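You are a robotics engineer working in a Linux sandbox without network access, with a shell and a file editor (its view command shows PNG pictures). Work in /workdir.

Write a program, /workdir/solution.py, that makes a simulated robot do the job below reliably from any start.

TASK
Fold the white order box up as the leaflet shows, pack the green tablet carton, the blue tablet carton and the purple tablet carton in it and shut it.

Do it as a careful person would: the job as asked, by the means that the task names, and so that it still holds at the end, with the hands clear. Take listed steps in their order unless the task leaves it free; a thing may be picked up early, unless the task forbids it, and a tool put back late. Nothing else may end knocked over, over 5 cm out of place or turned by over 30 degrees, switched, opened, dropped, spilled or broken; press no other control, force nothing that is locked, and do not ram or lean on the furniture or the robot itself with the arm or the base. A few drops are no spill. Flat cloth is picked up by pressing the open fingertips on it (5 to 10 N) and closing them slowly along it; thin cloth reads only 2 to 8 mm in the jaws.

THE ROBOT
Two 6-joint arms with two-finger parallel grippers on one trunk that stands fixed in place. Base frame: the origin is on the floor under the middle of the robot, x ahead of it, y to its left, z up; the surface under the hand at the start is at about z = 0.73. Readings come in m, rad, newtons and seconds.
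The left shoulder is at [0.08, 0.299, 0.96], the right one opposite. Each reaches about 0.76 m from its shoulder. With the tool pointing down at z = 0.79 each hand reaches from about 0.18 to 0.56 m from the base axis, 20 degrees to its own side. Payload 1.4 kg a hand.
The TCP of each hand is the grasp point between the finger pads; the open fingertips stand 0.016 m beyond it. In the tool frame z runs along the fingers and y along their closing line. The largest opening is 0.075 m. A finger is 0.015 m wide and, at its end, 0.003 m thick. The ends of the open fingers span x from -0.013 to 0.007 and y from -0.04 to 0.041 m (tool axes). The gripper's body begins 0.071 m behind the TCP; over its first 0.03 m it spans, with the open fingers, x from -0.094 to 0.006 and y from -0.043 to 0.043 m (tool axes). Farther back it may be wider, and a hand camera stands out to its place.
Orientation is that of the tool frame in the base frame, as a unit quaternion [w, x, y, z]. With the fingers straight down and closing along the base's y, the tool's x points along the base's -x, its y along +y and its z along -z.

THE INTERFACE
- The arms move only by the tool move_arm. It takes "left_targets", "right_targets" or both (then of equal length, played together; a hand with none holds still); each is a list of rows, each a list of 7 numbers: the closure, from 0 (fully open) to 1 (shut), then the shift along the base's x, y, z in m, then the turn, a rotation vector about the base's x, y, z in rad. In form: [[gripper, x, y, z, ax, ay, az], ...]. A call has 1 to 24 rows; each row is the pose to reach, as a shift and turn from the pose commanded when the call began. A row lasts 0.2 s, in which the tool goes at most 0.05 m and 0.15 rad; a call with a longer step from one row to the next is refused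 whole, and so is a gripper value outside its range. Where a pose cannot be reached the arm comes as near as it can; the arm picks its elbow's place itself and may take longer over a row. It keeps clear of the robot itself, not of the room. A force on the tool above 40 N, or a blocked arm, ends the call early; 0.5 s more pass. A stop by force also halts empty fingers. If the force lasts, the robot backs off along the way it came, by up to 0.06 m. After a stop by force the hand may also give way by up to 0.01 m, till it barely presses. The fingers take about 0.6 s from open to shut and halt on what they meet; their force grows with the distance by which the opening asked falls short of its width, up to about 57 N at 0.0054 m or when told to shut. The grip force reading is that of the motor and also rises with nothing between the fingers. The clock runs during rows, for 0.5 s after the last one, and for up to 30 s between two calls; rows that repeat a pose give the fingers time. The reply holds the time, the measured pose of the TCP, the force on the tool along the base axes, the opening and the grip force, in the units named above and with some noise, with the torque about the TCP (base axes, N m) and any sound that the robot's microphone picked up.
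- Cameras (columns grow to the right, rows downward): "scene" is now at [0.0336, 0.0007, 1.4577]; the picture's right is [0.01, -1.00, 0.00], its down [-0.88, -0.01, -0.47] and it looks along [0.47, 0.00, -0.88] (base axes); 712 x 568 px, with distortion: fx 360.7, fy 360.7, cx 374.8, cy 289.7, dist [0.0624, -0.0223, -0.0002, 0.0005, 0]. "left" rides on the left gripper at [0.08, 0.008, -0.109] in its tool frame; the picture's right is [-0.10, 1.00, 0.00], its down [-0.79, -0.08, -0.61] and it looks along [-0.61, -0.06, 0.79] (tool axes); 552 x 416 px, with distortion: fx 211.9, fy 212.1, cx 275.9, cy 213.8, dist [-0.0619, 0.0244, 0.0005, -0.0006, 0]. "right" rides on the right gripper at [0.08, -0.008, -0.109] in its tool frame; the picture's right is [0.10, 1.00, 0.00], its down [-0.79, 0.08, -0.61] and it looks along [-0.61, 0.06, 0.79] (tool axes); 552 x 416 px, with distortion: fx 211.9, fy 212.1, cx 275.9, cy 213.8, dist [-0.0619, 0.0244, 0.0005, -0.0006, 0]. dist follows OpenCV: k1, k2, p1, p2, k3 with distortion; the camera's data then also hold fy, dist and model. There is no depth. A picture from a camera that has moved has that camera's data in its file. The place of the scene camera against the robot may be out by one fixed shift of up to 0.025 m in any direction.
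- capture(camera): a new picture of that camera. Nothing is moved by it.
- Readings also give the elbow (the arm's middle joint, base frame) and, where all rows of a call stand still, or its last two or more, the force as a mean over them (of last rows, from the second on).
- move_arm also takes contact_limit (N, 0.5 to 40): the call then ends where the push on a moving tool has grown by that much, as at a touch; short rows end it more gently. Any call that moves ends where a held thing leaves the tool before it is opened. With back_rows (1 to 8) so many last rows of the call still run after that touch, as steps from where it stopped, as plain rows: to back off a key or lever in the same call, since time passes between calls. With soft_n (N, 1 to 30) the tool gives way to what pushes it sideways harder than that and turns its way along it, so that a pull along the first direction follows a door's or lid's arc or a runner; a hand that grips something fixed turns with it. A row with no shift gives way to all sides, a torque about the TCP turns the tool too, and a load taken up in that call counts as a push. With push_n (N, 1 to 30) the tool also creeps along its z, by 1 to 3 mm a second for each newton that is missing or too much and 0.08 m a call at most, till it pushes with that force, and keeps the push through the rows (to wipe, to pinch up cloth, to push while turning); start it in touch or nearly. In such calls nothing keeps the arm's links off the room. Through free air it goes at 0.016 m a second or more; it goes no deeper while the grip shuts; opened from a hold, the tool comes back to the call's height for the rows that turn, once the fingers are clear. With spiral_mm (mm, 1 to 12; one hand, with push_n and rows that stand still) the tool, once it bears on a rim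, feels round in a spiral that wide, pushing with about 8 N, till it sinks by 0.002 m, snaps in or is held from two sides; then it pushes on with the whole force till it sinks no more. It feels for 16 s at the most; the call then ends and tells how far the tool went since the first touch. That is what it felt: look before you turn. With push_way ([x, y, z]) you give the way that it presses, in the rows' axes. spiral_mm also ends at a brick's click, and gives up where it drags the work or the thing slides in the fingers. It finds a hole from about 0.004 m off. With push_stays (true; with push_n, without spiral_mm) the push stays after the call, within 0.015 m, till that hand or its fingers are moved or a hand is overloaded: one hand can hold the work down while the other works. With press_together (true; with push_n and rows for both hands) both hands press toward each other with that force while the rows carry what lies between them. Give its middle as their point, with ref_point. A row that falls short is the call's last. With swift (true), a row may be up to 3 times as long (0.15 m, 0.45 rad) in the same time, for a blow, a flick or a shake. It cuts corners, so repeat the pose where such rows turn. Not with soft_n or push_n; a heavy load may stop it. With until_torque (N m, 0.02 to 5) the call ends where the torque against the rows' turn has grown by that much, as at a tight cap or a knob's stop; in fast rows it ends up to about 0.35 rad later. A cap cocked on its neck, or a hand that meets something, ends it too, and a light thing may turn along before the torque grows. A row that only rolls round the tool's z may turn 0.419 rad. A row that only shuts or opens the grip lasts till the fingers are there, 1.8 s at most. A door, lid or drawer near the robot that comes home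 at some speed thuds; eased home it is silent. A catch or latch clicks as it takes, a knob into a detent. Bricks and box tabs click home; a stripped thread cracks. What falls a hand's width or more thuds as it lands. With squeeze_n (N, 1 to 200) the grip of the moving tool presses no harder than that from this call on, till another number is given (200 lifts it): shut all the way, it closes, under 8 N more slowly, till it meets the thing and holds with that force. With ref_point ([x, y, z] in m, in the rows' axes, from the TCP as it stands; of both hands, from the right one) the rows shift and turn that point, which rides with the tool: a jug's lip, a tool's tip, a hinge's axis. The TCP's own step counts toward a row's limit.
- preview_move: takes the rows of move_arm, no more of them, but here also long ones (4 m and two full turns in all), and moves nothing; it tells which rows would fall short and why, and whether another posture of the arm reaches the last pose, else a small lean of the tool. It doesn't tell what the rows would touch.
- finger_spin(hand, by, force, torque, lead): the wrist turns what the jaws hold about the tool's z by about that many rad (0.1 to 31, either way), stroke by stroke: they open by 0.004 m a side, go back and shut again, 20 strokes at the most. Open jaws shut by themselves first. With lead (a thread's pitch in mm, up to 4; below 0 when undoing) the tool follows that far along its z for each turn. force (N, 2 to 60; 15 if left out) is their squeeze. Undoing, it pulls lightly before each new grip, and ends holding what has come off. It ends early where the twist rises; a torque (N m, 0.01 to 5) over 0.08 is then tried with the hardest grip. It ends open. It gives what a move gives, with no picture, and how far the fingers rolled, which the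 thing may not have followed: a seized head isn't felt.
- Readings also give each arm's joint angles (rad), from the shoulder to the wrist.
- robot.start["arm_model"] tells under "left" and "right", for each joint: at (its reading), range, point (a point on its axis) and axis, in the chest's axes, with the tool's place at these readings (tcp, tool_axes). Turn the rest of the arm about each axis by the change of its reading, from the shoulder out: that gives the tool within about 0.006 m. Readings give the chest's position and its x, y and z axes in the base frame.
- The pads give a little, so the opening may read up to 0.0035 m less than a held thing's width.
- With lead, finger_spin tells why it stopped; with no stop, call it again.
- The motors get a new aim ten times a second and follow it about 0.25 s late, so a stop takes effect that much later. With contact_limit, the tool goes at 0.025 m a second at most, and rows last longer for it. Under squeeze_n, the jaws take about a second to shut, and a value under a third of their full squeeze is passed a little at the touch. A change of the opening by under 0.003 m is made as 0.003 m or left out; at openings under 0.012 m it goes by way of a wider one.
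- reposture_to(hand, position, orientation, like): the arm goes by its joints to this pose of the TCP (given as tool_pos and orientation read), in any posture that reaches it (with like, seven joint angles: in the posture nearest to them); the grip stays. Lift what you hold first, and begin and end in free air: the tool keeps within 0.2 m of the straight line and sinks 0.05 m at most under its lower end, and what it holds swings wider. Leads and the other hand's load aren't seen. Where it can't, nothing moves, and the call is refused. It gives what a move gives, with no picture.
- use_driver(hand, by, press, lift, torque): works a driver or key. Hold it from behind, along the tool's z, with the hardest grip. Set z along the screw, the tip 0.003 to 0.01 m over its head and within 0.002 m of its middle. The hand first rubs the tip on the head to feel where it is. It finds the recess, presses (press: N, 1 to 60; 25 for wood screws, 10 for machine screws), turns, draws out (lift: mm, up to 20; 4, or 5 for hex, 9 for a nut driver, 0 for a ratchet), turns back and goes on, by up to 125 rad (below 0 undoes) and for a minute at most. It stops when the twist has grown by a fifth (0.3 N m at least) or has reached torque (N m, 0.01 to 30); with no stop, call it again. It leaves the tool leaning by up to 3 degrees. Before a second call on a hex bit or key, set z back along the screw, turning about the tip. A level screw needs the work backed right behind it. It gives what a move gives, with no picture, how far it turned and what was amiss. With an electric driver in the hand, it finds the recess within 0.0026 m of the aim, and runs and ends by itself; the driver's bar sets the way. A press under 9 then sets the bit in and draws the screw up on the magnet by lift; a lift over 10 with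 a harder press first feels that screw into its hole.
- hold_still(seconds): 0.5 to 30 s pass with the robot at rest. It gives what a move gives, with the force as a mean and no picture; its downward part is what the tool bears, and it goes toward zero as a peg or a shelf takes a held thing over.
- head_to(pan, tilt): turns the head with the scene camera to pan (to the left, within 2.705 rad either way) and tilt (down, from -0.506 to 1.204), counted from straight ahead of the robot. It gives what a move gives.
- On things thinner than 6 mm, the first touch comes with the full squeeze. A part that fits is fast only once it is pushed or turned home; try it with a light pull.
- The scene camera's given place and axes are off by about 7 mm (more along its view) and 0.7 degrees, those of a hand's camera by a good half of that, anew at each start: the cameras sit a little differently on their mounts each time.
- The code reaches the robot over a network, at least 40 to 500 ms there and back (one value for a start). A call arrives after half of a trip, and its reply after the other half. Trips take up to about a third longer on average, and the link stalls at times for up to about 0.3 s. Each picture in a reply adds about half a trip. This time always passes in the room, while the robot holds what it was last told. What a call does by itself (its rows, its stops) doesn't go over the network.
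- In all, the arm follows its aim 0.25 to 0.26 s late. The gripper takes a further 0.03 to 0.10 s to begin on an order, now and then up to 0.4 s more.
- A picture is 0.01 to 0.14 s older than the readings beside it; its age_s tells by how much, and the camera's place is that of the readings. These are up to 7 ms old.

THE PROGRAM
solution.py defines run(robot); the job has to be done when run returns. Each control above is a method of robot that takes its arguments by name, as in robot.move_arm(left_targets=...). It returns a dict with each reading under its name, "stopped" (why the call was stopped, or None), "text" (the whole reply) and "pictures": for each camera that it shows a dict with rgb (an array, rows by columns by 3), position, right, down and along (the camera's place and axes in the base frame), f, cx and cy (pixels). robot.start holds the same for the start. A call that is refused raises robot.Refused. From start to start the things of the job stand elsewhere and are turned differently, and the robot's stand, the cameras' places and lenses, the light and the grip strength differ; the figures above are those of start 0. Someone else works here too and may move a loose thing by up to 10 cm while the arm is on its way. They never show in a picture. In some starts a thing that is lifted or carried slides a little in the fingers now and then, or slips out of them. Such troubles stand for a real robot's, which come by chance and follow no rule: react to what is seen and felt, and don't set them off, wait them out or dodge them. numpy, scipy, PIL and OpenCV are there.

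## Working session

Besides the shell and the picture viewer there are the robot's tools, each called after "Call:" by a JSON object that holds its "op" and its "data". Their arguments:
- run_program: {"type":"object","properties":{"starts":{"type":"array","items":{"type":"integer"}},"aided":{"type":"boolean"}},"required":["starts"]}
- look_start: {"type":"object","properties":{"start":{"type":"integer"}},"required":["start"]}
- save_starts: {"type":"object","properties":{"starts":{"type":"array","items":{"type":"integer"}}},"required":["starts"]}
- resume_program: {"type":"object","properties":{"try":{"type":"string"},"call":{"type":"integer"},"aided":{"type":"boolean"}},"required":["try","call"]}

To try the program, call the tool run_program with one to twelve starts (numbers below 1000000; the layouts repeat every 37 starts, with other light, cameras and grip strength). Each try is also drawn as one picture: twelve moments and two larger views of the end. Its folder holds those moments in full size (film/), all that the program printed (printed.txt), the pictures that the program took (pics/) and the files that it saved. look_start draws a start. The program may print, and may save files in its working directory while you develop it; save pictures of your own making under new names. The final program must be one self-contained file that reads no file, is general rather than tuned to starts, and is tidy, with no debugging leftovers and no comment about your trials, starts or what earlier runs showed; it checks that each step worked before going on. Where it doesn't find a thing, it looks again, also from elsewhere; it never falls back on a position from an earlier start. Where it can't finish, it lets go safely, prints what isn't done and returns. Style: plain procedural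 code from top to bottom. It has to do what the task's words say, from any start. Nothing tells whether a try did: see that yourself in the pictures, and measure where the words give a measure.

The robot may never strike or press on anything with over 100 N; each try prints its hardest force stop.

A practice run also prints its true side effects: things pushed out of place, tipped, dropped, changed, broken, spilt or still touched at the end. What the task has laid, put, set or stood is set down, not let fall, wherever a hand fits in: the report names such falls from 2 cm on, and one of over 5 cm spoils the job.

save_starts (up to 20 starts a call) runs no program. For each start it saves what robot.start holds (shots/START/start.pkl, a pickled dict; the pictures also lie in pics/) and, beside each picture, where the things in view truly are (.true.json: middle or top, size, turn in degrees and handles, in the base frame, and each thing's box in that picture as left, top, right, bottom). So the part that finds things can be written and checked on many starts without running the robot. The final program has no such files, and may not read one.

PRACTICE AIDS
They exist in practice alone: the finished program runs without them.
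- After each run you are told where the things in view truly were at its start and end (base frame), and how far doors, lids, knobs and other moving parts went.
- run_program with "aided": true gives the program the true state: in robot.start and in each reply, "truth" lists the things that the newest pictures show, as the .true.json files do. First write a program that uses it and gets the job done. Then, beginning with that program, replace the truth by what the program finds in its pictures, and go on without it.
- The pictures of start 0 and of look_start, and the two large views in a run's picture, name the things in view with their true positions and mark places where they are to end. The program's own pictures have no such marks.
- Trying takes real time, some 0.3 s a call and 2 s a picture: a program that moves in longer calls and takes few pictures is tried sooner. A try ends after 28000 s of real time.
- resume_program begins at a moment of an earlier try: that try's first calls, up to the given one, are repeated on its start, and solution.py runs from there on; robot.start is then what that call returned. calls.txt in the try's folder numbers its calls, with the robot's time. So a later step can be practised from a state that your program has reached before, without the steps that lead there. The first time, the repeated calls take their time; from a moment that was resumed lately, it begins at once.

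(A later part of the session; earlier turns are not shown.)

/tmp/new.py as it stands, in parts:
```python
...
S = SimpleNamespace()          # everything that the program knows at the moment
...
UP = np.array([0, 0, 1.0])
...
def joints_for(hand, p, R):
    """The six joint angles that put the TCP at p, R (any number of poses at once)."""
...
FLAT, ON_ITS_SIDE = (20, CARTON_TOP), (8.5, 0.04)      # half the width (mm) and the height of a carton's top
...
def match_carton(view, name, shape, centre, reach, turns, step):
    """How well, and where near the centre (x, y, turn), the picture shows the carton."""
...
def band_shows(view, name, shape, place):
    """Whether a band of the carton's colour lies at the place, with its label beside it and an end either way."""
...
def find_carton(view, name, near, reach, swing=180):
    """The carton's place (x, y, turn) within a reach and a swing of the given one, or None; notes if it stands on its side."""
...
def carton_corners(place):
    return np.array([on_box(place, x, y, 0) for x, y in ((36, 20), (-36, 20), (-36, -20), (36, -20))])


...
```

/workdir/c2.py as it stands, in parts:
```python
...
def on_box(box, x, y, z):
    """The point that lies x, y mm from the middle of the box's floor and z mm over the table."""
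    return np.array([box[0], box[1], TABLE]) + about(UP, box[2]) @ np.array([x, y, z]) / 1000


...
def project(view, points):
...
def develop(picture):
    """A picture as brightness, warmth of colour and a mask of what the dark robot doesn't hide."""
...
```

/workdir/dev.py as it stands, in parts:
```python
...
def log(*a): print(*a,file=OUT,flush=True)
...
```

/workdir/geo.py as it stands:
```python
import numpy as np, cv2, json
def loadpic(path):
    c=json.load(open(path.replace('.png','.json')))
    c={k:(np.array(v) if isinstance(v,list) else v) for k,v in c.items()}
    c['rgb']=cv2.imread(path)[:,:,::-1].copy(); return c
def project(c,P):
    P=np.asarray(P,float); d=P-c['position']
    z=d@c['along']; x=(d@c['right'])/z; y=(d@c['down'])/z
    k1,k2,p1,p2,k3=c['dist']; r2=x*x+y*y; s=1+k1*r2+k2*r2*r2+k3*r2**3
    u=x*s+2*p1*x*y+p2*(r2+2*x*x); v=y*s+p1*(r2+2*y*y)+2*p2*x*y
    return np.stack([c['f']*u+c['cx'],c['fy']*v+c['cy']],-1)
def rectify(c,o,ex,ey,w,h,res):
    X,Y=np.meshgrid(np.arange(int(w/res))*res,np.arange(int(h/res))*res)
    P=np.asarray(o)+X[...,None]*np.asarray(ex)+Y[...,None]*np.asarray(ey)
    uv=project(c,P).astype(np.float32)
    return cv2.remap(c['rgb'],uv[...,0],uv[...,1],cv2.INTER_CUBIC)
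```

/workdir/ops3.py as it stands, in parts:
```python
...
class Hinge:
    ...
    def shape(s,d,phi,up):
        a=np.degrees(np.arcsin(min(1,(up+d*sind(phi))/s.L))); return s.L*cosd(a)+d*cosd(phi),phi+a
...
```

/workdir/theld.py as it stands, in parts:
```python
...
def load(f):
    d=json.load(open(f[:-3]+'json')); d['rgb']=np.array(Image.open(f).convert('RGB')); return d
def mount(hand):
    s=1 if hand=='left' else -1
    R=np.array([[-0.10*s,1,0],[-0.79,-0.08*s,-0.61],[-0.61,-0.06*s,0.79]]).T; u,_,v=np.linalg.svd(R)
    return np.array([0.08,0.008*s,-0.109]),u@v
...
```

View /workdir/pics/v1.png

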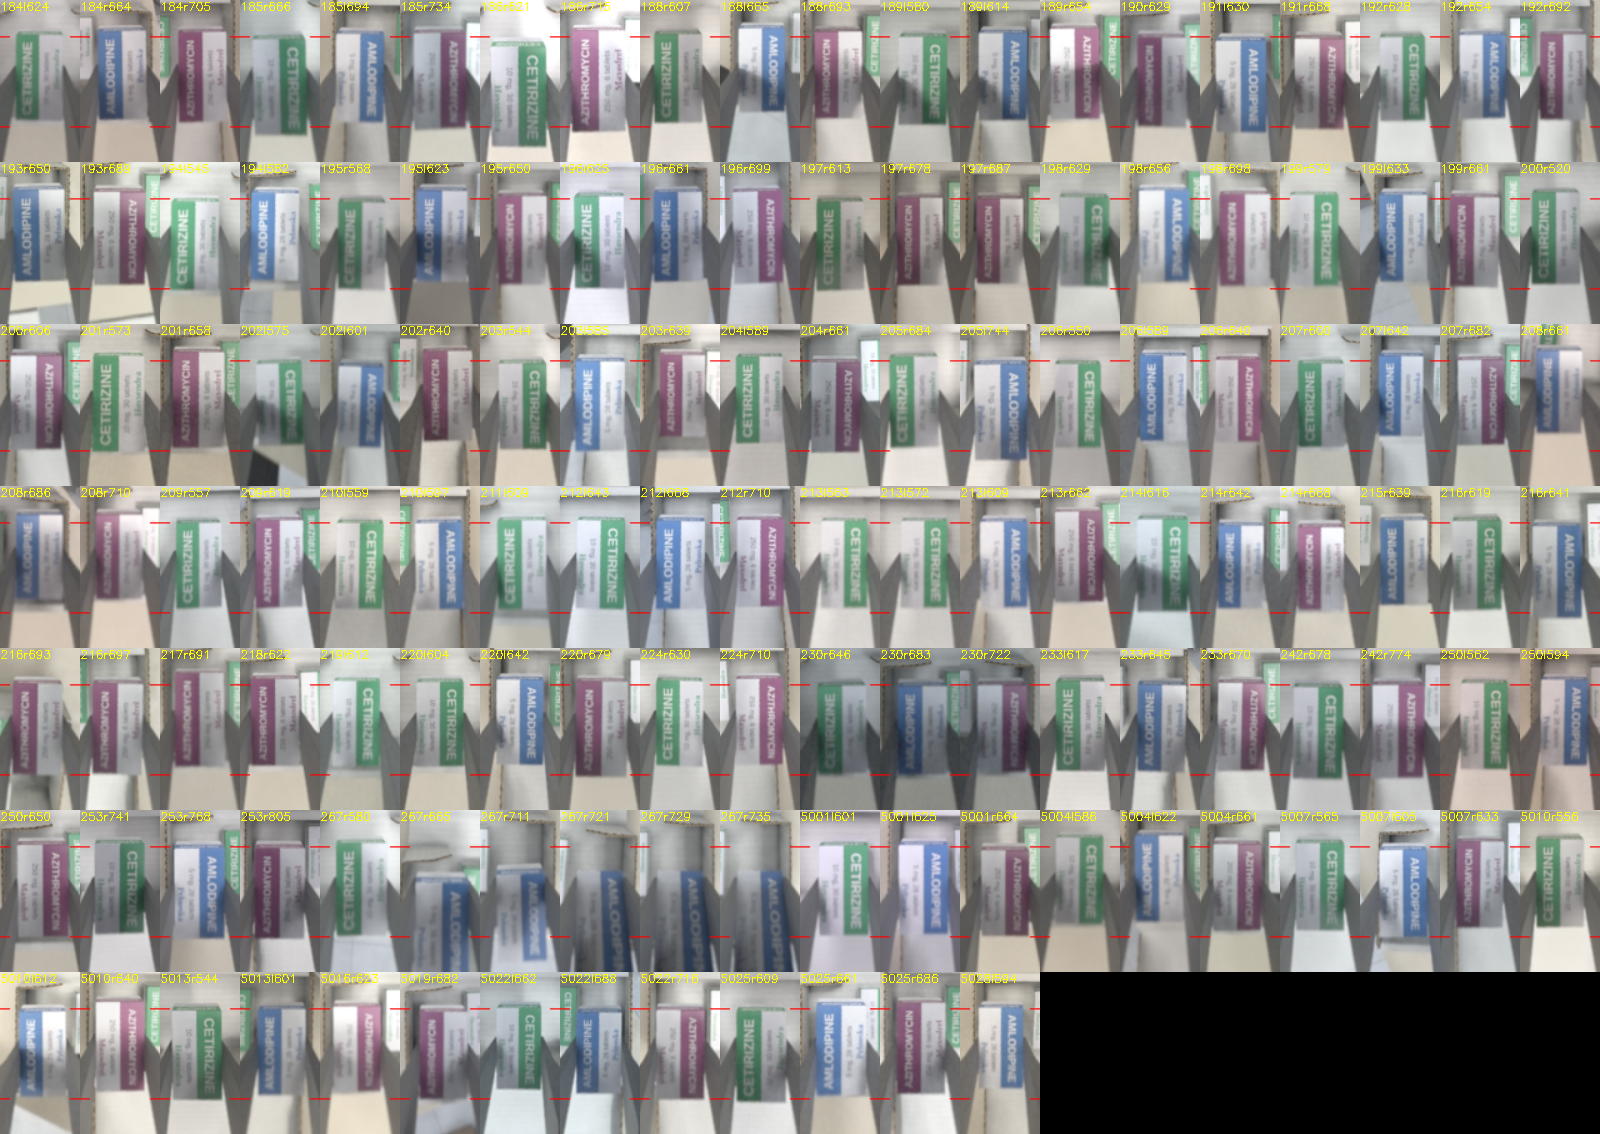

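```bash
cd /workdir && cat > tpick.py <<'EOF'
from theld import *
S.mean=np.zeros(47); S.mean[:3]=[0.35,-0.05,-35]
tiles=[]
for f,name,near in [('098_start267/pics/653_right','blue',(0.51,-0.13)),('098_start267/pics/701_right','blue',(0.5,-0.13)),('098_start415/pics/029_right','green',(0.366,0.074))]:
    v=develop(load('runs/'+f+'.png')); S.mean[:2]=5
    at,R=mount('right'); Rt=v.R@R.T; p=v.at-Rt@at
    r=find_carton(v,name,np.r_[near,0],0.05); print(f,p.round(3),Rt[:,2].round(3),Rt[:,0].round(2),r,S.quality,joints_for('right',p,Rt).round(2))
    im=np.uint8(np.clip(v.rgb,0,255))[...,::-1].copy()
    cv2.polylines(im,[np.int32(project(v,carton_corners(r)+.017*UP))],True,(0,0,255)); tiles.append(im)
    print('  rel',((on_box(r,0,0,0)-p)@Rt*1000).round())
cv2.imwrite('pics/v1.png',np.hstack(tiles))
EOF
python3 tpick.py; python3 - <<'EOF'
import json,glob,numpy as np
for n in (598,602,611,615,624,628,632,636,639,643,649,653,665,674,680,688,697,701,711):
    f=glob.glob(f'/workdir/runs/098_start267/pics/{n}_*.json')[0]; d=json.load(open(f)); print(f[-15:],d['position'],d['along'])
EOF
```

```text
098_start267/pics/653_right [ 0.512 -0.217  0.813] [-0.078 -0.005 -0.997] [-0.99 -0.13  0.08] [  0.518  -0.191 186.   ] 0.7848111 [ 0.17  1.25  0.55  1.43 -0.01  0.04]
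  rel [-15.  25.  82.]
098_start267/pics/701_right [ 0.515 -0.215  0.793] [-0.094 -0.009 -0.996] [-0.99 -0.1   0.09] [   0.499   -0.198 -176.   ] 0.70436656 [ 0.17  1.34  0.44  1.45 -0.01  0.07]
  rel [ 8. 19. 64.]
098_start415/pics/029_right [0.376 0.051 0.792] [-0.094 -0.059 -0.994] [ 0.1  -0.99  0.05] [ 3.84e-01  5.80e-02 -8.50e+01] 0.6670996 [ 0.89  1.31  0.49  1.44 -0.04 -0.78]
  rel [ -9. -15.  61.]
/598_scene.json [0.037, -0.0001, 1.4607] [0.4984, -0.0003, -0.8669]
/602_right.json [0.5587, -0.2574, 0.9593] [-0.1573, -0.0022, -0.9876]
/611_right.json [0.526, -0.2106, 0.9617] [-0.1554, -0.0216, -0.9877]
/615_right.json [0.4804, -0.1399, 0.8454] [0.4449, -0.8706, -0.2099]
/624_right.json [0.4418, -0.0932, 0.8502] [0.4443, -0.8738, -0.1976]
/628_right.json [0.4457, -0.2258, 0.9073] [0.4885, 0.1215, -0.8641]
/632_scene.json [0.037, -0.0001, 1.4607] [0.4984, -0.0003, -0.8669]
/636_right.json [0.4442, -0.2305, 0.9181] [0.491, 0.1417, -0.8596]
/639_right.json [0.4012, -0.2386, 0.9262] [0.5271, 0.1258, -0.8405]
/643_right.json [0.5393, -0.0831, 0.8748] [0.4647, -0.7533, -0.4655]
/649_scene.json [0.037, -0.0001, 1.4607] [0.4984, -0.0003, -0.8669]
/653_right.json [0.4429, -0.2351, 0.9277] [0.5312, 0.1356, -0.8363]
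/665_right.json [0.361, -0.1157, 0.9244] [0.2943, 0.4201, -0.8585]
/674_scene.json [0.037, -0.0001, 1.4607] [0.4984, -0.0003, -0.8669]
s/680_left.json [0.3896, 0.1073, 0.9204] [-0.482, -0.3209, -0.8154]
s/688_left.json [0.3619, 0.0911, 0.9221] [-0.3655, -0.4412, -0.8196]
/697_scene.json [0.037, -0.0001, 1.4607] [0.4984, -0.0003, -0.8669]
/701_right.json [0.4468, -0.2302, 0.9088] [0.5222, 0.1137, -0.8452]
/711_right.json [0.3177, -0.0645, 0.9263] [0.2122, 0.5051, -0.8366]
```

View /workdir/pics/v1.png

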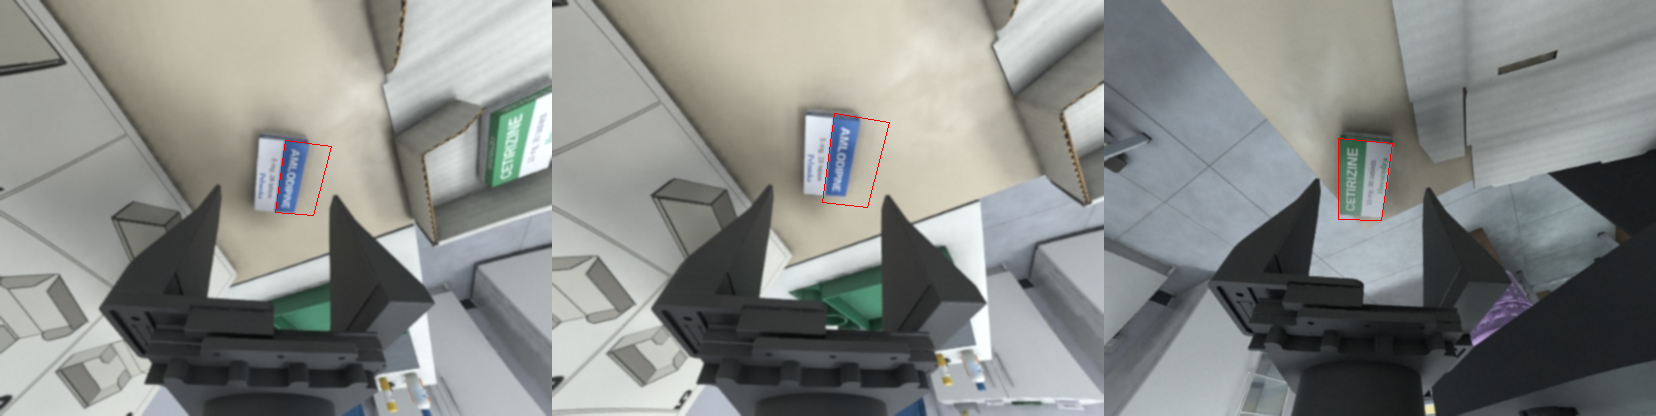

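```bash
cd /workdir && sed -i 's/(0.51,-0.13))/(0.52,-0.21))/; s/(0.5,-0.13))/(0.5,-0.21))/' tpick.py && python3 tpick.py; grep -n "carton\|!!\|grip\|lowered" runs/097_start341/log.txt | head -40; cat tcar.py; ls runs | grep -c . ; for r in runs/09[0-7]_*; do [ -f $r/log.pkl ] && echo -n "$r "; done
```

```text
098_start267/pics/653_right [ 0.512 -0.217  0.813] [-0.078 -0.005 -0.997] [-0.99 -0.13  0.08] [ 5.20e-01 -2.12e-01 -3.53e+02] 0.83095944 [ 0.17  1.25  0.55  1.43 -0.01  0.04]
  rel [-15.   4.  82.]
098_start267/pics/701_right [ 0.515 -0.215  0.793] [-0.094 -0.009 -0.996] [-0.99 -0.1   0.09] [   0.499   -0.198 -175.   ] 0.70273757 [ 0.17  1.34  0.44  1.45 -0.01  0.07]
  rel [ 8. 19. 64.]
098_start415/pics/029_right [0.376 0.051 0.792] [-0.094 -0.059 -0.994] [ 0.1  -0.99  0.05] [ 3.84e-01  5.80e-02 -8.50e+01] 0.6670996 [ 0.89  1.31  0.49  1.44 -0.04 -0.78]
  rel [ -9. -15.  61.]
8:      carton green q0.71 [10. 20.  0.  0.]
10:   !! 26 pick_up stopped in row 4 (right hand): the force on the tool passed its limit at 40 N (the reading []
13:      carton green q0.70 [-1.  3. -1. 23.]
18:      carton green q0.60 [ 8. 16. -1.  0.]
19:      grip 0.0
22:      carton green q0.78 [ 3.  6. -1.  0.]
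23:      grip 38.4
25:      lowered -1
26:      carton green q0.81 [-4. -2.  0.  0.]
30:      carton blue q0.82 [3. 4. 1. 0.]
31:      grip 38.4
33:      lowered 6
34:      carton blue q0.84 [-3. -3.  0.  0.]
56:      grip 2.2
from vt import *
r,name,a,b=sys.argv[1],sys.argv[2],int(sys.argv[3]),int(sys.argv[4])
L=pickle.load(open(f'runs/{r}/log.pkl','rb'))
for e in L:
    if not a<=e.get('call',-1)<=b: continue
    if e['what'] in('carton','look','mark'):
        t=e['truth'][name+' tablet carton']; print('  ',e['what'],e['call'],np.round(t['centre'],3),t['yaw'],t.get('tilt'),e.get('r') if e['what']=='carton' else '')
    if e['what']=='move_arm':
        S.reply=e; h=[k[:-8] for k in e['args'] if 'targets' in k][0]; p,R=read_pose(h)
        print(e['call'],h[0],len(e['args'][h+'_targets']),(p+R@TIP).round(3),'w%d'%opening(h),np.round(e[h+'_contact_force']).astype(int),R[:,2].round(2),(e['stopped'] or '')[:40])
304
runs/090_start152 runs/090_start156 runs/090_start176 runs/091_start179 runs/092_start156 runs/092_start176 runs/097_start267 runs/097_start304 runs/097_start341 runs/097_start378 
```

View /workdir/pics/v1.png

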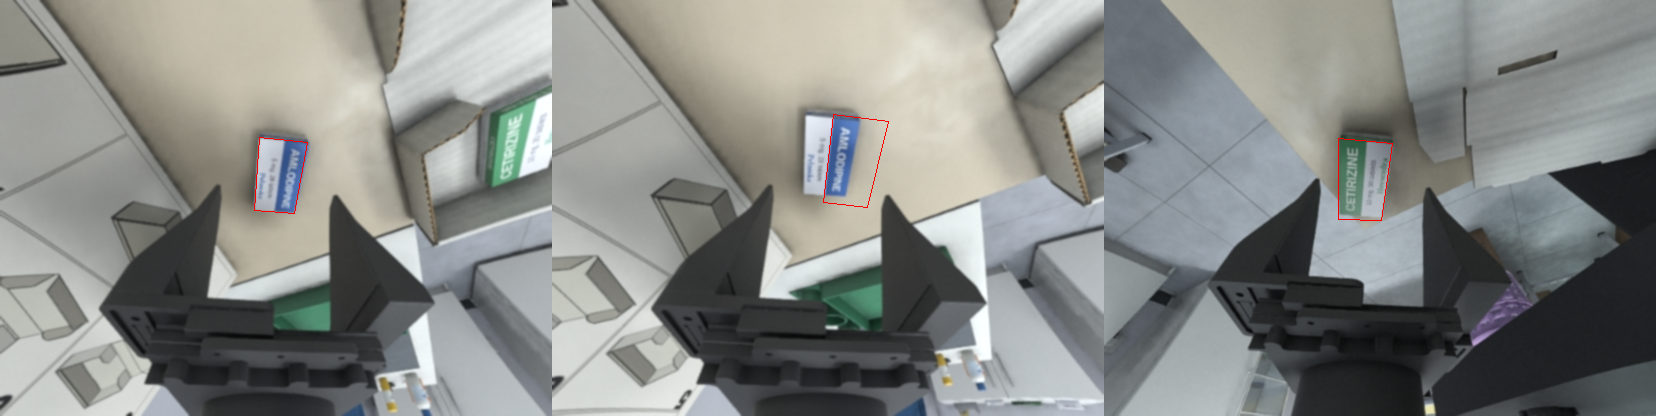

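```bash
cd /workdir && head -36 runs/097_start341/log.txt; python3 tcar.py 097_start341 green 1 75; cat vt.py
```

```text
  look 6 s q0.79 [-10.   7.  -0.] 
  look 10 l q0.87 [-3. -4. -0.] 
  look 15 r q0.91 [ 0. -2. -0.] 
  look 18 s q0.82 [ 0. -2. -0.] 
== MARK 0 call 18 t 52 [   0.26   -0.1  -150.29] 
      park green 0.08 ['left', 'right'] {'left': 0.05, 'right': 0.37}
      to right [ 0.25 -0.52 90.  ]
      carton green q0.71 [10. 20.  0.  0.]
   RANGE 22 right [ 0.91  1.41  0.24  1.6  -0.   -0.75]
   !! 26 pick_up stopped in row 4 (right hand): the force on the tool passed its limit at 40 N (the reading []
      park green 0.08 ['left'] {'left': 0.05, 'right': 0.37}
      to left [  0.34   0.03 330.  ]
      carton green q0.70 [-1.  3. -1. 23.]
      on its side
      park green 0.09 ['left', 'right'] {'left': 0.05, 'right': 0.37}
      to right [ 0.25 -0.52 90.  ]
   RANGE 39 right [ 0.92  1.4   0.24  1.6  -0.   -0.63]
      carton green q0.60 [ 8. 16. -1.  0.]
      grip 0.0
      park green 0.09 ['left', 'right'] {'left': 0.05, 'right': 0.37}
      to right [ 0.25 -0.52 90.  ]
      carton green q0.78 [ 3.  6. -1.  0.]
      grip 38.4
      carry at 85
      lowered -1
      carton green q0.81 [-4. -2.  0.  0.]
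      park blue 0.18 ['right'] {'left': 0.05, 'right': 0.37}
      to right [  0.3  -0.6 120. ]
   RANGE 75 right [ 0.13  0.88  0.8   1.57 -0.   -1.16]
      carton blue q0.82 [3. 4. 1. 0.]
      grip 38.4
      carry at 162
      lowered 6
      carton blue q0.84 [-3. -3.  0.  0.]
      park purple 0.37 [] {'left': 0.05, 'right': 0.3}
== MARK 1 call 113 t 287 [   0.26   -0.1  -150.29] 
1 l 24 [0.262 0.476 0.98 ] w74 [2 2 0] [ 0.05  0.07 -1.  ] 
2 l 5 [0.13  0.516 0.981] w74 [1 1 2] [ 0.02  0.1  -0.99] 
3 r 13 [ 0.127 -0.515  0.977] w74 [ 1  1 -1] [ 0.01 -0.09 -1.  ] 
   look 6 [0.366 0.074 0.738] -82.0 0 
   carton 6 [0.366 0.074 0.738] -82.0 0 [  0.355   0.081 -83.   ]
   carton 6 [0.366 0.074 0.738] -82.0 0 [  0.506  -0.11  -55.   ]
   carton 6 [0.366 0.074 0.738] -82.0 0 None
7 l 24 [0.493 0.167 0.882] w74 [-3  0  0] [ 0.39 -0.14 -0.91] 
8 l 14 [ 0.309 -0.202  0.822] w74 [-2  3  0] [ 0.24 -0.53 -0.81] 
   look 10 [0.366 0.074 0.738] -82.0 0 
11 l 24 [0.389 0.422 0.922] w74 [2 1 0] [ 0.25  0.11 -0.96] 
12 l 13 [0.121 0.505 0.983] w74 [1 2 1] [ 0.    0.09 -1.  ] 
13 r 13 [ 0.324 -0.209  0.824] w74 [1 0 0] [ 0.03 -0.   -1.  ] 
   look 15 [0.366 0.074 0.738] -82.0 0 
16 r 14 [ 0.148 -0.485  0.98 ] w74 [ 1  0 -2] [ 0.01  0.02 -1.  ] 
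   look 18 [0.366 0.074 0.738] -82.0 0 
   carton 18 [0.366 0.074 0.738] -82.0 0 [  0.365   0.072 -83.   ]
   carton 18 [0.366 0.074 0.738] -82.0 0 [  0.517  -0.121 -55.   ]
   carton 18 [0.366 0.074 0.738] -82.0 0 None
   mark 18 [0.366 0.074 0.738] -82.0 0 
19 r 24 [ 0.452 -0.229  0.907] w74 [-2  0 -1] [-0.11  0.01 -0.99] 
20 r 12 [0.363 0.044 0.793] w74 [-2 -2  0] [-0.11 -0.1  -0.99] 
   carton 22 [0.366 0.074 0.738] -82.0 0 [  0.376   0.094 -82.   ]
23 r 3 [0.369 0.049 0.754] w60 [0 0 1] [-0.09 -0.11 -0.99] 
24 r 1 [0.37  0.049 0.755] w60 [-2 -1  2] [-0.09 -0.11 -0.99] 
25 r 1 [0.37 0.05 0.76] w60 [-1 -1  4] [-0.09 -0.11 -0.99] 
26 r 4 [0.38  0.052 0.748] w60 [0 1 0] [-0.05 -0.11 -0.99] stopped in row 4 (right hand): the force
27 r 4 [0.374 0.051 0.775] w74 [1 0 0] [-0.06 -0.1  -0.99] 
28 r 24 [ 0.333 -0.458  0.963] w74 [ 2 -2  0] [-0.02  0.01 -1.  ] 
29 r 12 [ 0.152 -0.49   0.981] w74 [ 0 -1  1] [ 0.01 -0.02 -1.  ] 
   carton 31 [0.383 0.078 0.75 ] -87.0 90 [  0.382   0.075 -87.   ]
32 l 24 [0.418 0.239 0.875] w74 [-2  1  1] [ 0.03  0.02 -1.  ] 
33 l 8 [0.386 0.072 0.797] w74 [-1  0  0] [ 0.02  0.03 -1.  ] 
   carton 35 [0.383 0.078 0.75 ] -87.0 90 [  0.382   0.081 -88.   ]
36 l 4 [0.414 0.08  0.798] w0 [-2  2  0] [ 0.02  0.03 -1.  ] 
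37 l 17 [0.367 0.078 0.792] w0 [ 0  0 -1] [ 0.01  0.03 -1.  ] 
38 l 24 [0.255 0.481 0.948] w74 [1 1 1] [ 0.02  0.08 -1.  ] 
39 l 10 [0.12  0.507 0.98 ] w74 [1 1 1] [-0.01  0.1  -0.99] 
40 r 24 [ 0.446 -0.25   0.915] w74 [-3  0 -1] [-0.11 -0.   -0.99] 
41 r 14 [0.35  0.053 0.772] w74 [-1 -1  0] [-0.1  -0.12 -0.99] 
   carton 43 [0.35  0.075 0.738] -86.0 0 [  0.358   0.091 -87.   ]
44 r 3 [0.35  0.054 0.756] w59 [-1  0  2] [-0.1  -0.13 -0.99] 
45 r 1 [0.351 0.051 0.755] w60 [-2 -2  1] [-0.1  -0.14 -0.99] 
46 r 1 [0.352 0.053 0.755] w59 [1 1 5] [-0.09 -0.13 -0.99] 
47 r 4 [0.357 0.059 0.771] w59 [-2  0 16] [-0.06 -0.11 -0.99] 
48 r 1 [0.355 0.039 0.75 ] w0 [-1 -1 11] [-0.08 -0.2  -0.98] 
50 r 4 [0.36  0.055 0.776] w0 [0 2 0] [-0.03 -0.14 -0.99] 
51 r 24 [ 0.345 -0.438  0.958] w74 [ 2 -1  0] [-0.09  0.02 -1.  ] 
52 r 14 [ 0.146 -0.489  0.981] w74 [ 0 -1  1] [-0.01  0.02 -1.  ] 
   carton 54 [0.346 0.077 0.738] -85.0 0 [  0.345   0.074 -85.   ]
55 r 24 [ 0.444 -0.249  0.914] w74 [-4 -1 -1] [-0.11 -0.01 -0.99] 
56 r 14 [0.345 0.056 0.807] w74 [-1 -1  0] [-0.06 -0.07 -1.  ] 
   carton 58 [0.346 0.077 0.738] -85.0 0 [  0.349   0.083 -86.   ]
59 r 3 [0.35  0.064 0.764] w59 [-1  0  0] [-0.07 -0.09 -0.99] 
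60 r 1 [0.356 0.067 0.764] w59 [1 2 1] [-0.05 -0.08 -1.  ] 
61 r 1 [0.355 0.064 0.762] w59 [0 2 0] [-0.06 -0.09 -0.99] 
62 r 4 [0.354 0.063 0.741] w59 [0 0 1] [-0.06 -0.09 -0.99] 
63 r 1 [0.353 0.062 0.737] w38 [-2 -1  1] [-0.06 -0.09 -0.99] 
65 r 2 [0.35  0.056 0.756] w38 [ 0  1 -1] [-0.08 -0.12 -0.99] 
66 r 24 [ 0.394 -0.239  0.786] w38 [ 2  0 -1] [-0.14 -0.01 -0.99] 
67 r 24 [ 0.268 -0.425  0.767] w38 [-2  1  1] [-0.08  0.08 -0.99] 
68 r 5 [ 0.258 -0.501  0.766] w38 [-1  1  0] [-0.07  0.1  -0.99] 
69 r 1 [ 0.259 -0.501  0.763] w38 [0 1 0] [-0.07  0.1  -0.99] 
70 r 1 [ 0.261 -0.506  0.763] w38 [-1  0  0] [-0.07  0.08 -0.99] 
71 r 5 [ 0.259 -0.503  0.735] w38 [1 1 3] [-0.07  0.09 -0.99] 
72 r 7 [ 0.257 -0.501  0.79 ] w74 [ 0  0 -1] [-0.08  0.1  -0.99] 
73 r 1 [ 0.257 -0.501  0.79 ] w74 [ 1  0 -1] [-0.08  0.1  -0.99] 
   carton 75 [ 0.251 -0.519  0.738] 89.0 0 [ 0.247 -0.521 89.   ]
import numpy as np, cv2, pickle, json, glob, os, sys, time
np.set_printoptions(precision=4,suppress=True,linewidth=200)
for _f in sorted(glob.glob('/workdir/c[0-9].py')): exec(compile(open(_f).read(),_f,'exec'))
import geo
def truthb(T):
    b=T['box']; return np.array([*b['centre'][:2],b['yaw']]+[T[n]['now'] if n in T else 0 for n in NAMES[1:]])
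def draw(v,b,up=1):
    im=cv2.resize(np.uint8(np.clip(v.rgb-6,0,255)),None,fx=up,fy=up,interpolation=cv2.INTER_CUBIC); e=contour(v,b); w,m=agreement(v,b)
    for i in np.flatnonzero(w>0):
        cv2.circle(im,tuple(((e.uv[i]+.5)*up*16-8).astype(int).tolist()),14,(0,160,0) if m[i]>.5 else (255,0,0),-1,cv2.LINE_AA,4)
    return im
def sheet(ims,n,f='pics/v1.png'):
    H,W=np.max([i.shape[:2] for i in ims],0); ims=[np.pad(i,((0,H-i.shape[0]),(0,W-i.shape[1]),(0,0))) for i in ims]
    ims=list(ims)+[ims[0]*0]*(-len(ims)%n); cv2.imwrite('/workdir/'+f,np.vstack([np.hstack(ims[i:i+n]) for i in range(0,len(ims),n)])[:,:,::-1])
def looks(run):
    """yield (entry, loader) for each logged look; loader() sets S and gives the view"""
    L=pickle.load(open(f'/workdir/runs/{run}/log.pkl','rb')); fs=sorted(glob.glob(f'/workdir/runs/{run}/pics/*.png'),key=lambda f:int(os.path.basename(f).split('_')[0]))
    caps=[e for e in L if e['what']=='capture']; fs=fs[len(fs)-len(caps):]; k=-1; snap=None; out=[]
    for e in L:
        if e['what']=='capture': k+=1
        if e['what']=='mark': snap=e['snap']
        if e['what'] in('look','carton'):
            def load(e=e,k=k,snap=snap):
                import zlib
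                if snap: d=pickle.loads(zlib.decompress(snap)); d['room']=np.float32(d['room']); vars(S).update(d)
                else: S.room,S.footing,S.done=np.ones((2,2,2)),np.ones((2,2)),set()
                v=develop({**caps[k]['pic'],'rgb':cv2.imread(fs[k])[:,:,::-1]})
                if e['what']=='look': S.mean,S.cov=e['pre'][0].copy(),e['pre'][1].copy(); return changed(v,**e['view0'])
                S.mean[BOX]=e['box']; return changed(v,**e['view'])
            out.append((e,load))
    return out
```

```bash
cd /workdir && for r in runs/08[3-9]_* runs/09[0-7]_*; do [ -f $r/log.txt ] && grep -B1 RANGE $r/log.txt | grep -v '^--' | paste - - | sed "s#^#${r#runs/} #; s/  */ /g" | cut -c1-150; done | awk '{print}' | tail -70
```

```text
097_start267 to right [ 0.24 -0.48 90. ]	 RANGE 46 right [ 0.41 0.89 0.77 1.57 0. -0.53]
097_start267 to right [ 0.24 -0.48 90. ]	 RANGE 71 right [ 0.45 0.9 0.77 1.57 0. -0.53]
097_start304 to right [ 0.25 -0.52 90. ]	 RANGE 18 right [ 0.9 1.38 0.29 1.58 -0.01 -0.74]
097_start304 to right [ 0.31 -0.6 120. ]	 RANGE 75 right [ 0.13 0.89 0.79 1.58 -0. -1.16]
097_start341 carton green q0.71 [10. 20. 0. 0.]	 RANGE 22 right [ 0.91 1.41 0.24 1.6 -0. -0.75]
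097_start341 to right [ 0.25 -0.52 90. ]	 RANGE 39 right [ 0.92 1.4 0.24 1.6 -0. -0.63]
097_start341 to right [ 0.3 -0.6 120. ]	 RANGE 75 right [ 0.13 0.88 0.8 1.57 -0. -1.16]
097_start378 to right [ 0.25 -0.52 90. ]	 RANGE 34 right [ 0.65 1.13 0.55 1.57 -0. -0.67]
097_start378 to right [ 0.25 -0.52 270. ]	 RANGE 64 right [0.5 1.13 0.54 1.58 0. 1.65]
097_start378 to right [ 0.31 -0.6 120. ]	 RANGE 83 right [ 0.25 0.9 0.78 1.58 0. -1.38]
```

```bash
cd /workdir && cat > tpick2.py <<'EOF'
from theld import *
S.mean=np.zeros(47); S.mean[:3]=[5,5,0]
tiles=[]
for n in (48,58,68):
  for dz in (0,-.01):
    v=develop(load(f'runs/098_start415/pics/{n:03d}_right.png')); v.at[2]+=dz
    im=np.uint8(np.clip(v.rgb,0,255))[...,::-1].copy()
    for shape,col in((FLAT,(0,0,255)),(ON_ITS_SIDE,(255,0,0))):
        place=np.array([0.375,0.06,-85.])
        for reach, swing, degrees, step in ((.03,180, 15, 0.004), (0.024, 180, 10, 0.003), (0.005, 7, 2, 0.001)):
            score, place = match_carton(v,'green',shape,place,reach,range(-swing,swing+1,degrees),step)
        print(n,dz,shape,round(float(score),2),place.round(3),band_shows(v,'green',shape,place))
        c=np.array([on_box(place,x,y*shape[0],shape[1]*1000) for x,y in((36,1),(-36,1),(-36,-1),(36,-1))])
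        cv2.polylines(im,[np.int32(project(v,c))],True,col)
    tiles.append(cv2.resize(im[90:290,160:360],None,fx=1.4,fy=1.4))
cv2.imwrite('pics/v1.png',np.hstack(tiles))
EOF
python3 tpick2.py
```

```text
48 0 (20, 0.017) 0.38 [ 3.94e-01  5.90e-02 -2.66e+02] False
48 0 (8.5, 0.04) 0.51 [ 3.84e-01  5.90e-02 -8.60e+01] True
48 -0.01 (20, 0.017) 0.36 [ 3.94e-01  5.70e-02 -2.66e+02] False
48 -0.01 (8.5, 0.04) 0.47 [ 3.84e-01  5.50e-02 -8.60e+01] True
58 0 (20, 0.017) 0.38 [ 3.94e-01  6.00e-02 -2.66e+02] False
58 0 (8.5, 0.04) 0.53 [ 3.84e-01  5.90e-02 -8.60e+01] True
58 -0.01 (20, 0.017) 0.36 [ 3.95e-01  5.80e-02 -2.64e+02] True
58 -0.01 (8.5, 0.04) 0.48 [ 3.85e-01  5.60e-02 -8.60e+01] True
68 0 (20, 0.017) 0.37 [ 3.95e-01  6.10e-02 -2.66e+02] False
68 0 (8.5, 0.04) 0.56 [ 3.85e-01  6.00e-02 -8.60e+01] True
68 -0.01 (20, 0.017) 0.36 [ 3.96e-01  5.80e-02 -2.64e+02] True
68 -0.01 (8.5, 0.04) 0.51 [ 3.86e-01  5.60e-02 -8.60e+01] True
```

View /workdir/pics/v1.png

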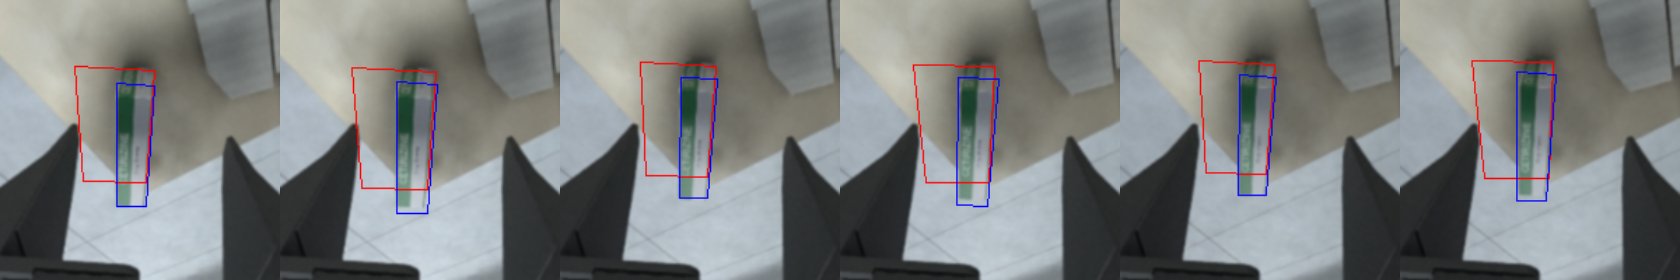

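```bash
cd /workdir && cat > tmir.py <<'EOF'
import glob,pickle,numpy as np,collections
C=collections.Counter(); Q=[]
for f in sorted(glob.glob('runs/0[6-9]*/log.pkl')):
    try: L=pickle.load(open(f,'rb'))
    except Exception: continue
    for e in L:
        if e['what']!='carton': continue
        t=e['truth'].get(e['a'][0]+' tablet carton')
        if not t or e['r'] is None: continue
        d=np.hypot(*(e['r'][:2]-t['centre'][:2]))*1000; a=abs((e['r'][2]-t['yaw']+180)%360-180); cam=e['view']['camera']=='scene'
        k='mirror' if a>150 and not t.get('tilt') else 'far' if d>15 else 'ok'; C[cam,k]+=1
        if k=='mirror' or k=='far' and not cam: print(f[5:-8],e['call'],e['view']['camera'],e['a'][0],e['a'][2:],k,round(d),round(a),round(float(e['q']),2),t.get('tilt'))
        if k=='ok' and not cam: Q.append(e['q'])
print(C,np.percentile(Q,[0,1,5,25,50]))
EOF
python3 tmir.py | tail -40; grep -n "S.tried\|on_its_side\|find_carton" c?.py dev.py
```

```text
083_start8 55 right purple (0.03, 30) far 15 1 0.67 0
083_start8 66 right purple (0.03, 30) far 16 4 0.65 0
083_start8 75 right purple (0.03, 30) far 18 2 0.75 0
083_start8 78 right purple (0.03, 30) far 17 3 0.72 0
084_start148 102 right purple (0.03, 30) far 16 2 0.77 0
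084_start148 698 right purple (0.03, 30) far 20 1 0.76 0
084_start153 545 left green (0.03, 30) far 22 0 0.83 0
084_start153 568 left green (0.03, 30) far 18 2 0.81 0
084_start153 622 right purple (0.03, 30) far 22 1 0.82 0
084_start153 664 right purple (0.03, 30) far 16 1 0.74 0
084_start155 123 right purple (0.03, 30) far 16 1 0.85 0
084_start155 637 right blue (0.03, 30) far 16 0 0.83 0
084_start155 674 right purple (0.03, 30) far 15 0 0.83 0
084_start156 22 right green (0.03, 30) far 22 1 0.67 0
084_start156 40 right green (0.03, 30) far 16 0 0.83 0
084_start156 43 right blue (0.03, 30) far 20 1 0.8 0
084_start156 60 right blue (0.03, 30) far 17 2 0.82 0
084_start156 76 right purple (0.25,) far 30 2 0.82 0
084_start156 546 right green (0.03, 30) far 28 1 0.84 0
084_start156 555 right green (0.03, 30) far 28 3 0.79 0
084_start156 570 right green (0.03, 30) far 27 2 0.83 0
084_start156 592 right green (0.03, 30) far 25 2 0.78 0
084_start156 596 right blue (0.03, 30) far 30 1 0.83 0
084_start156 618 right blue (0.03, 30) far 25 2 0.81 0
084_start156 621 right purple (0.03, 30) far 28 1 0.81 0
084_start156 630 right purple (0.03, 30) far 29 1 0.81 0
084_start156 633 right purple (0.03, 30) far 25 2 0.71 0
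084_start156 642 right purple (0.03, 30) far 28 2 0.72 0
084_start156 670 right purple (0.03, 30) far 32 1 0.8 0
084_start156 697 right purple (0.03, 30) far 20 1 0.68 0
084_start156 707 right purple (0.03, 30) far 27 0 0.75 0
091_start179 45 right blue (0.03, 30) mirror 23 176 0.65 0
091_start179 53 right blue (0.03, 30) mirror 22 178 0.53 0
091_start179 57 right blue (0.03, 30) mirror 25 179 0.7 0
097_start267 45 left blue (0.5,) far 16 2 0.74 0
097_start341 22 right green (0.03, 30) far 22 0 0.71 0
097_start341 43 right green (0.03, 30) far 18 1 0.6 0
097_start378 38 right green (0.03, 30) far 16 2 0.75 0
097_start378 53 right green (0.03, 30) far 21 1 0.51 0
Counter({(False, 'ok'): 1458, (True, 'ok'): 681, (True, 'far'): 169, (False, 'far'): 113, (False, 'mirror'): 5, (True, 'mirror'): 2}) [0.50012958 0.55839031 0.66664397 0.77695061 0.81150779]
c3.py:79:def find_carton(view, name, near, reach, swing=180):
c3.py:81:    (score, place), S.on_its_side = locate(view, name, FLAT, near, reach, swing), False
c3.py:86:            score, place, S.on_its_side = rival, elsewhere, shape == ON_ITS_SIDE
c5.py:90:    approach(hand, over_flap(S.mean[BOX], name, facing), {name: (0, 105)} if name in S.tried else None)
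c5.py:91:    S.tried.add(name)
c5.py:138:    approach(hand, ear_pose(S.mean[BOX], end, which, 0, 55, wide=25), {name: (0, 105)} if name in S.tried else None)
c5.py:139:    S.tried.add(name)
c5.py:446:    S.tried.add('lid')
c5.py:474:    S.tried.add('lid')
c5.py:534:    if 'lid' not in S.tried:
c5.py:545:        S.tried.discard('lid')
c6.py:28:            place = find_carton(view, name, centre, reach)
c6.py:71:    seen = find_carton(view, name, place, 0.03, swing)
c6.py:73:        seen = find_carton(view, name, place, 0.14)
c6.py:77:    if S.on_its_side:
c6.py:282:    S.done, S.tried, S.packed, S.cartons, S.drawn_with = set(), set(), set(), {}, {name: [] for name in BANDS}
c6.py:283:    S.clicks, S.tucks, S.sprung, S.confirmed, S.on_its_side = 0, 0, (0, 0), False, False
c6.py:303:        places = {name: find_carton(view, name, np.array([0.45, 0, 0]), 0.5) for name in BANDS}
dev.py:48:_fc=find_carton
dev.py:49:def find_carton(view,*a):
```

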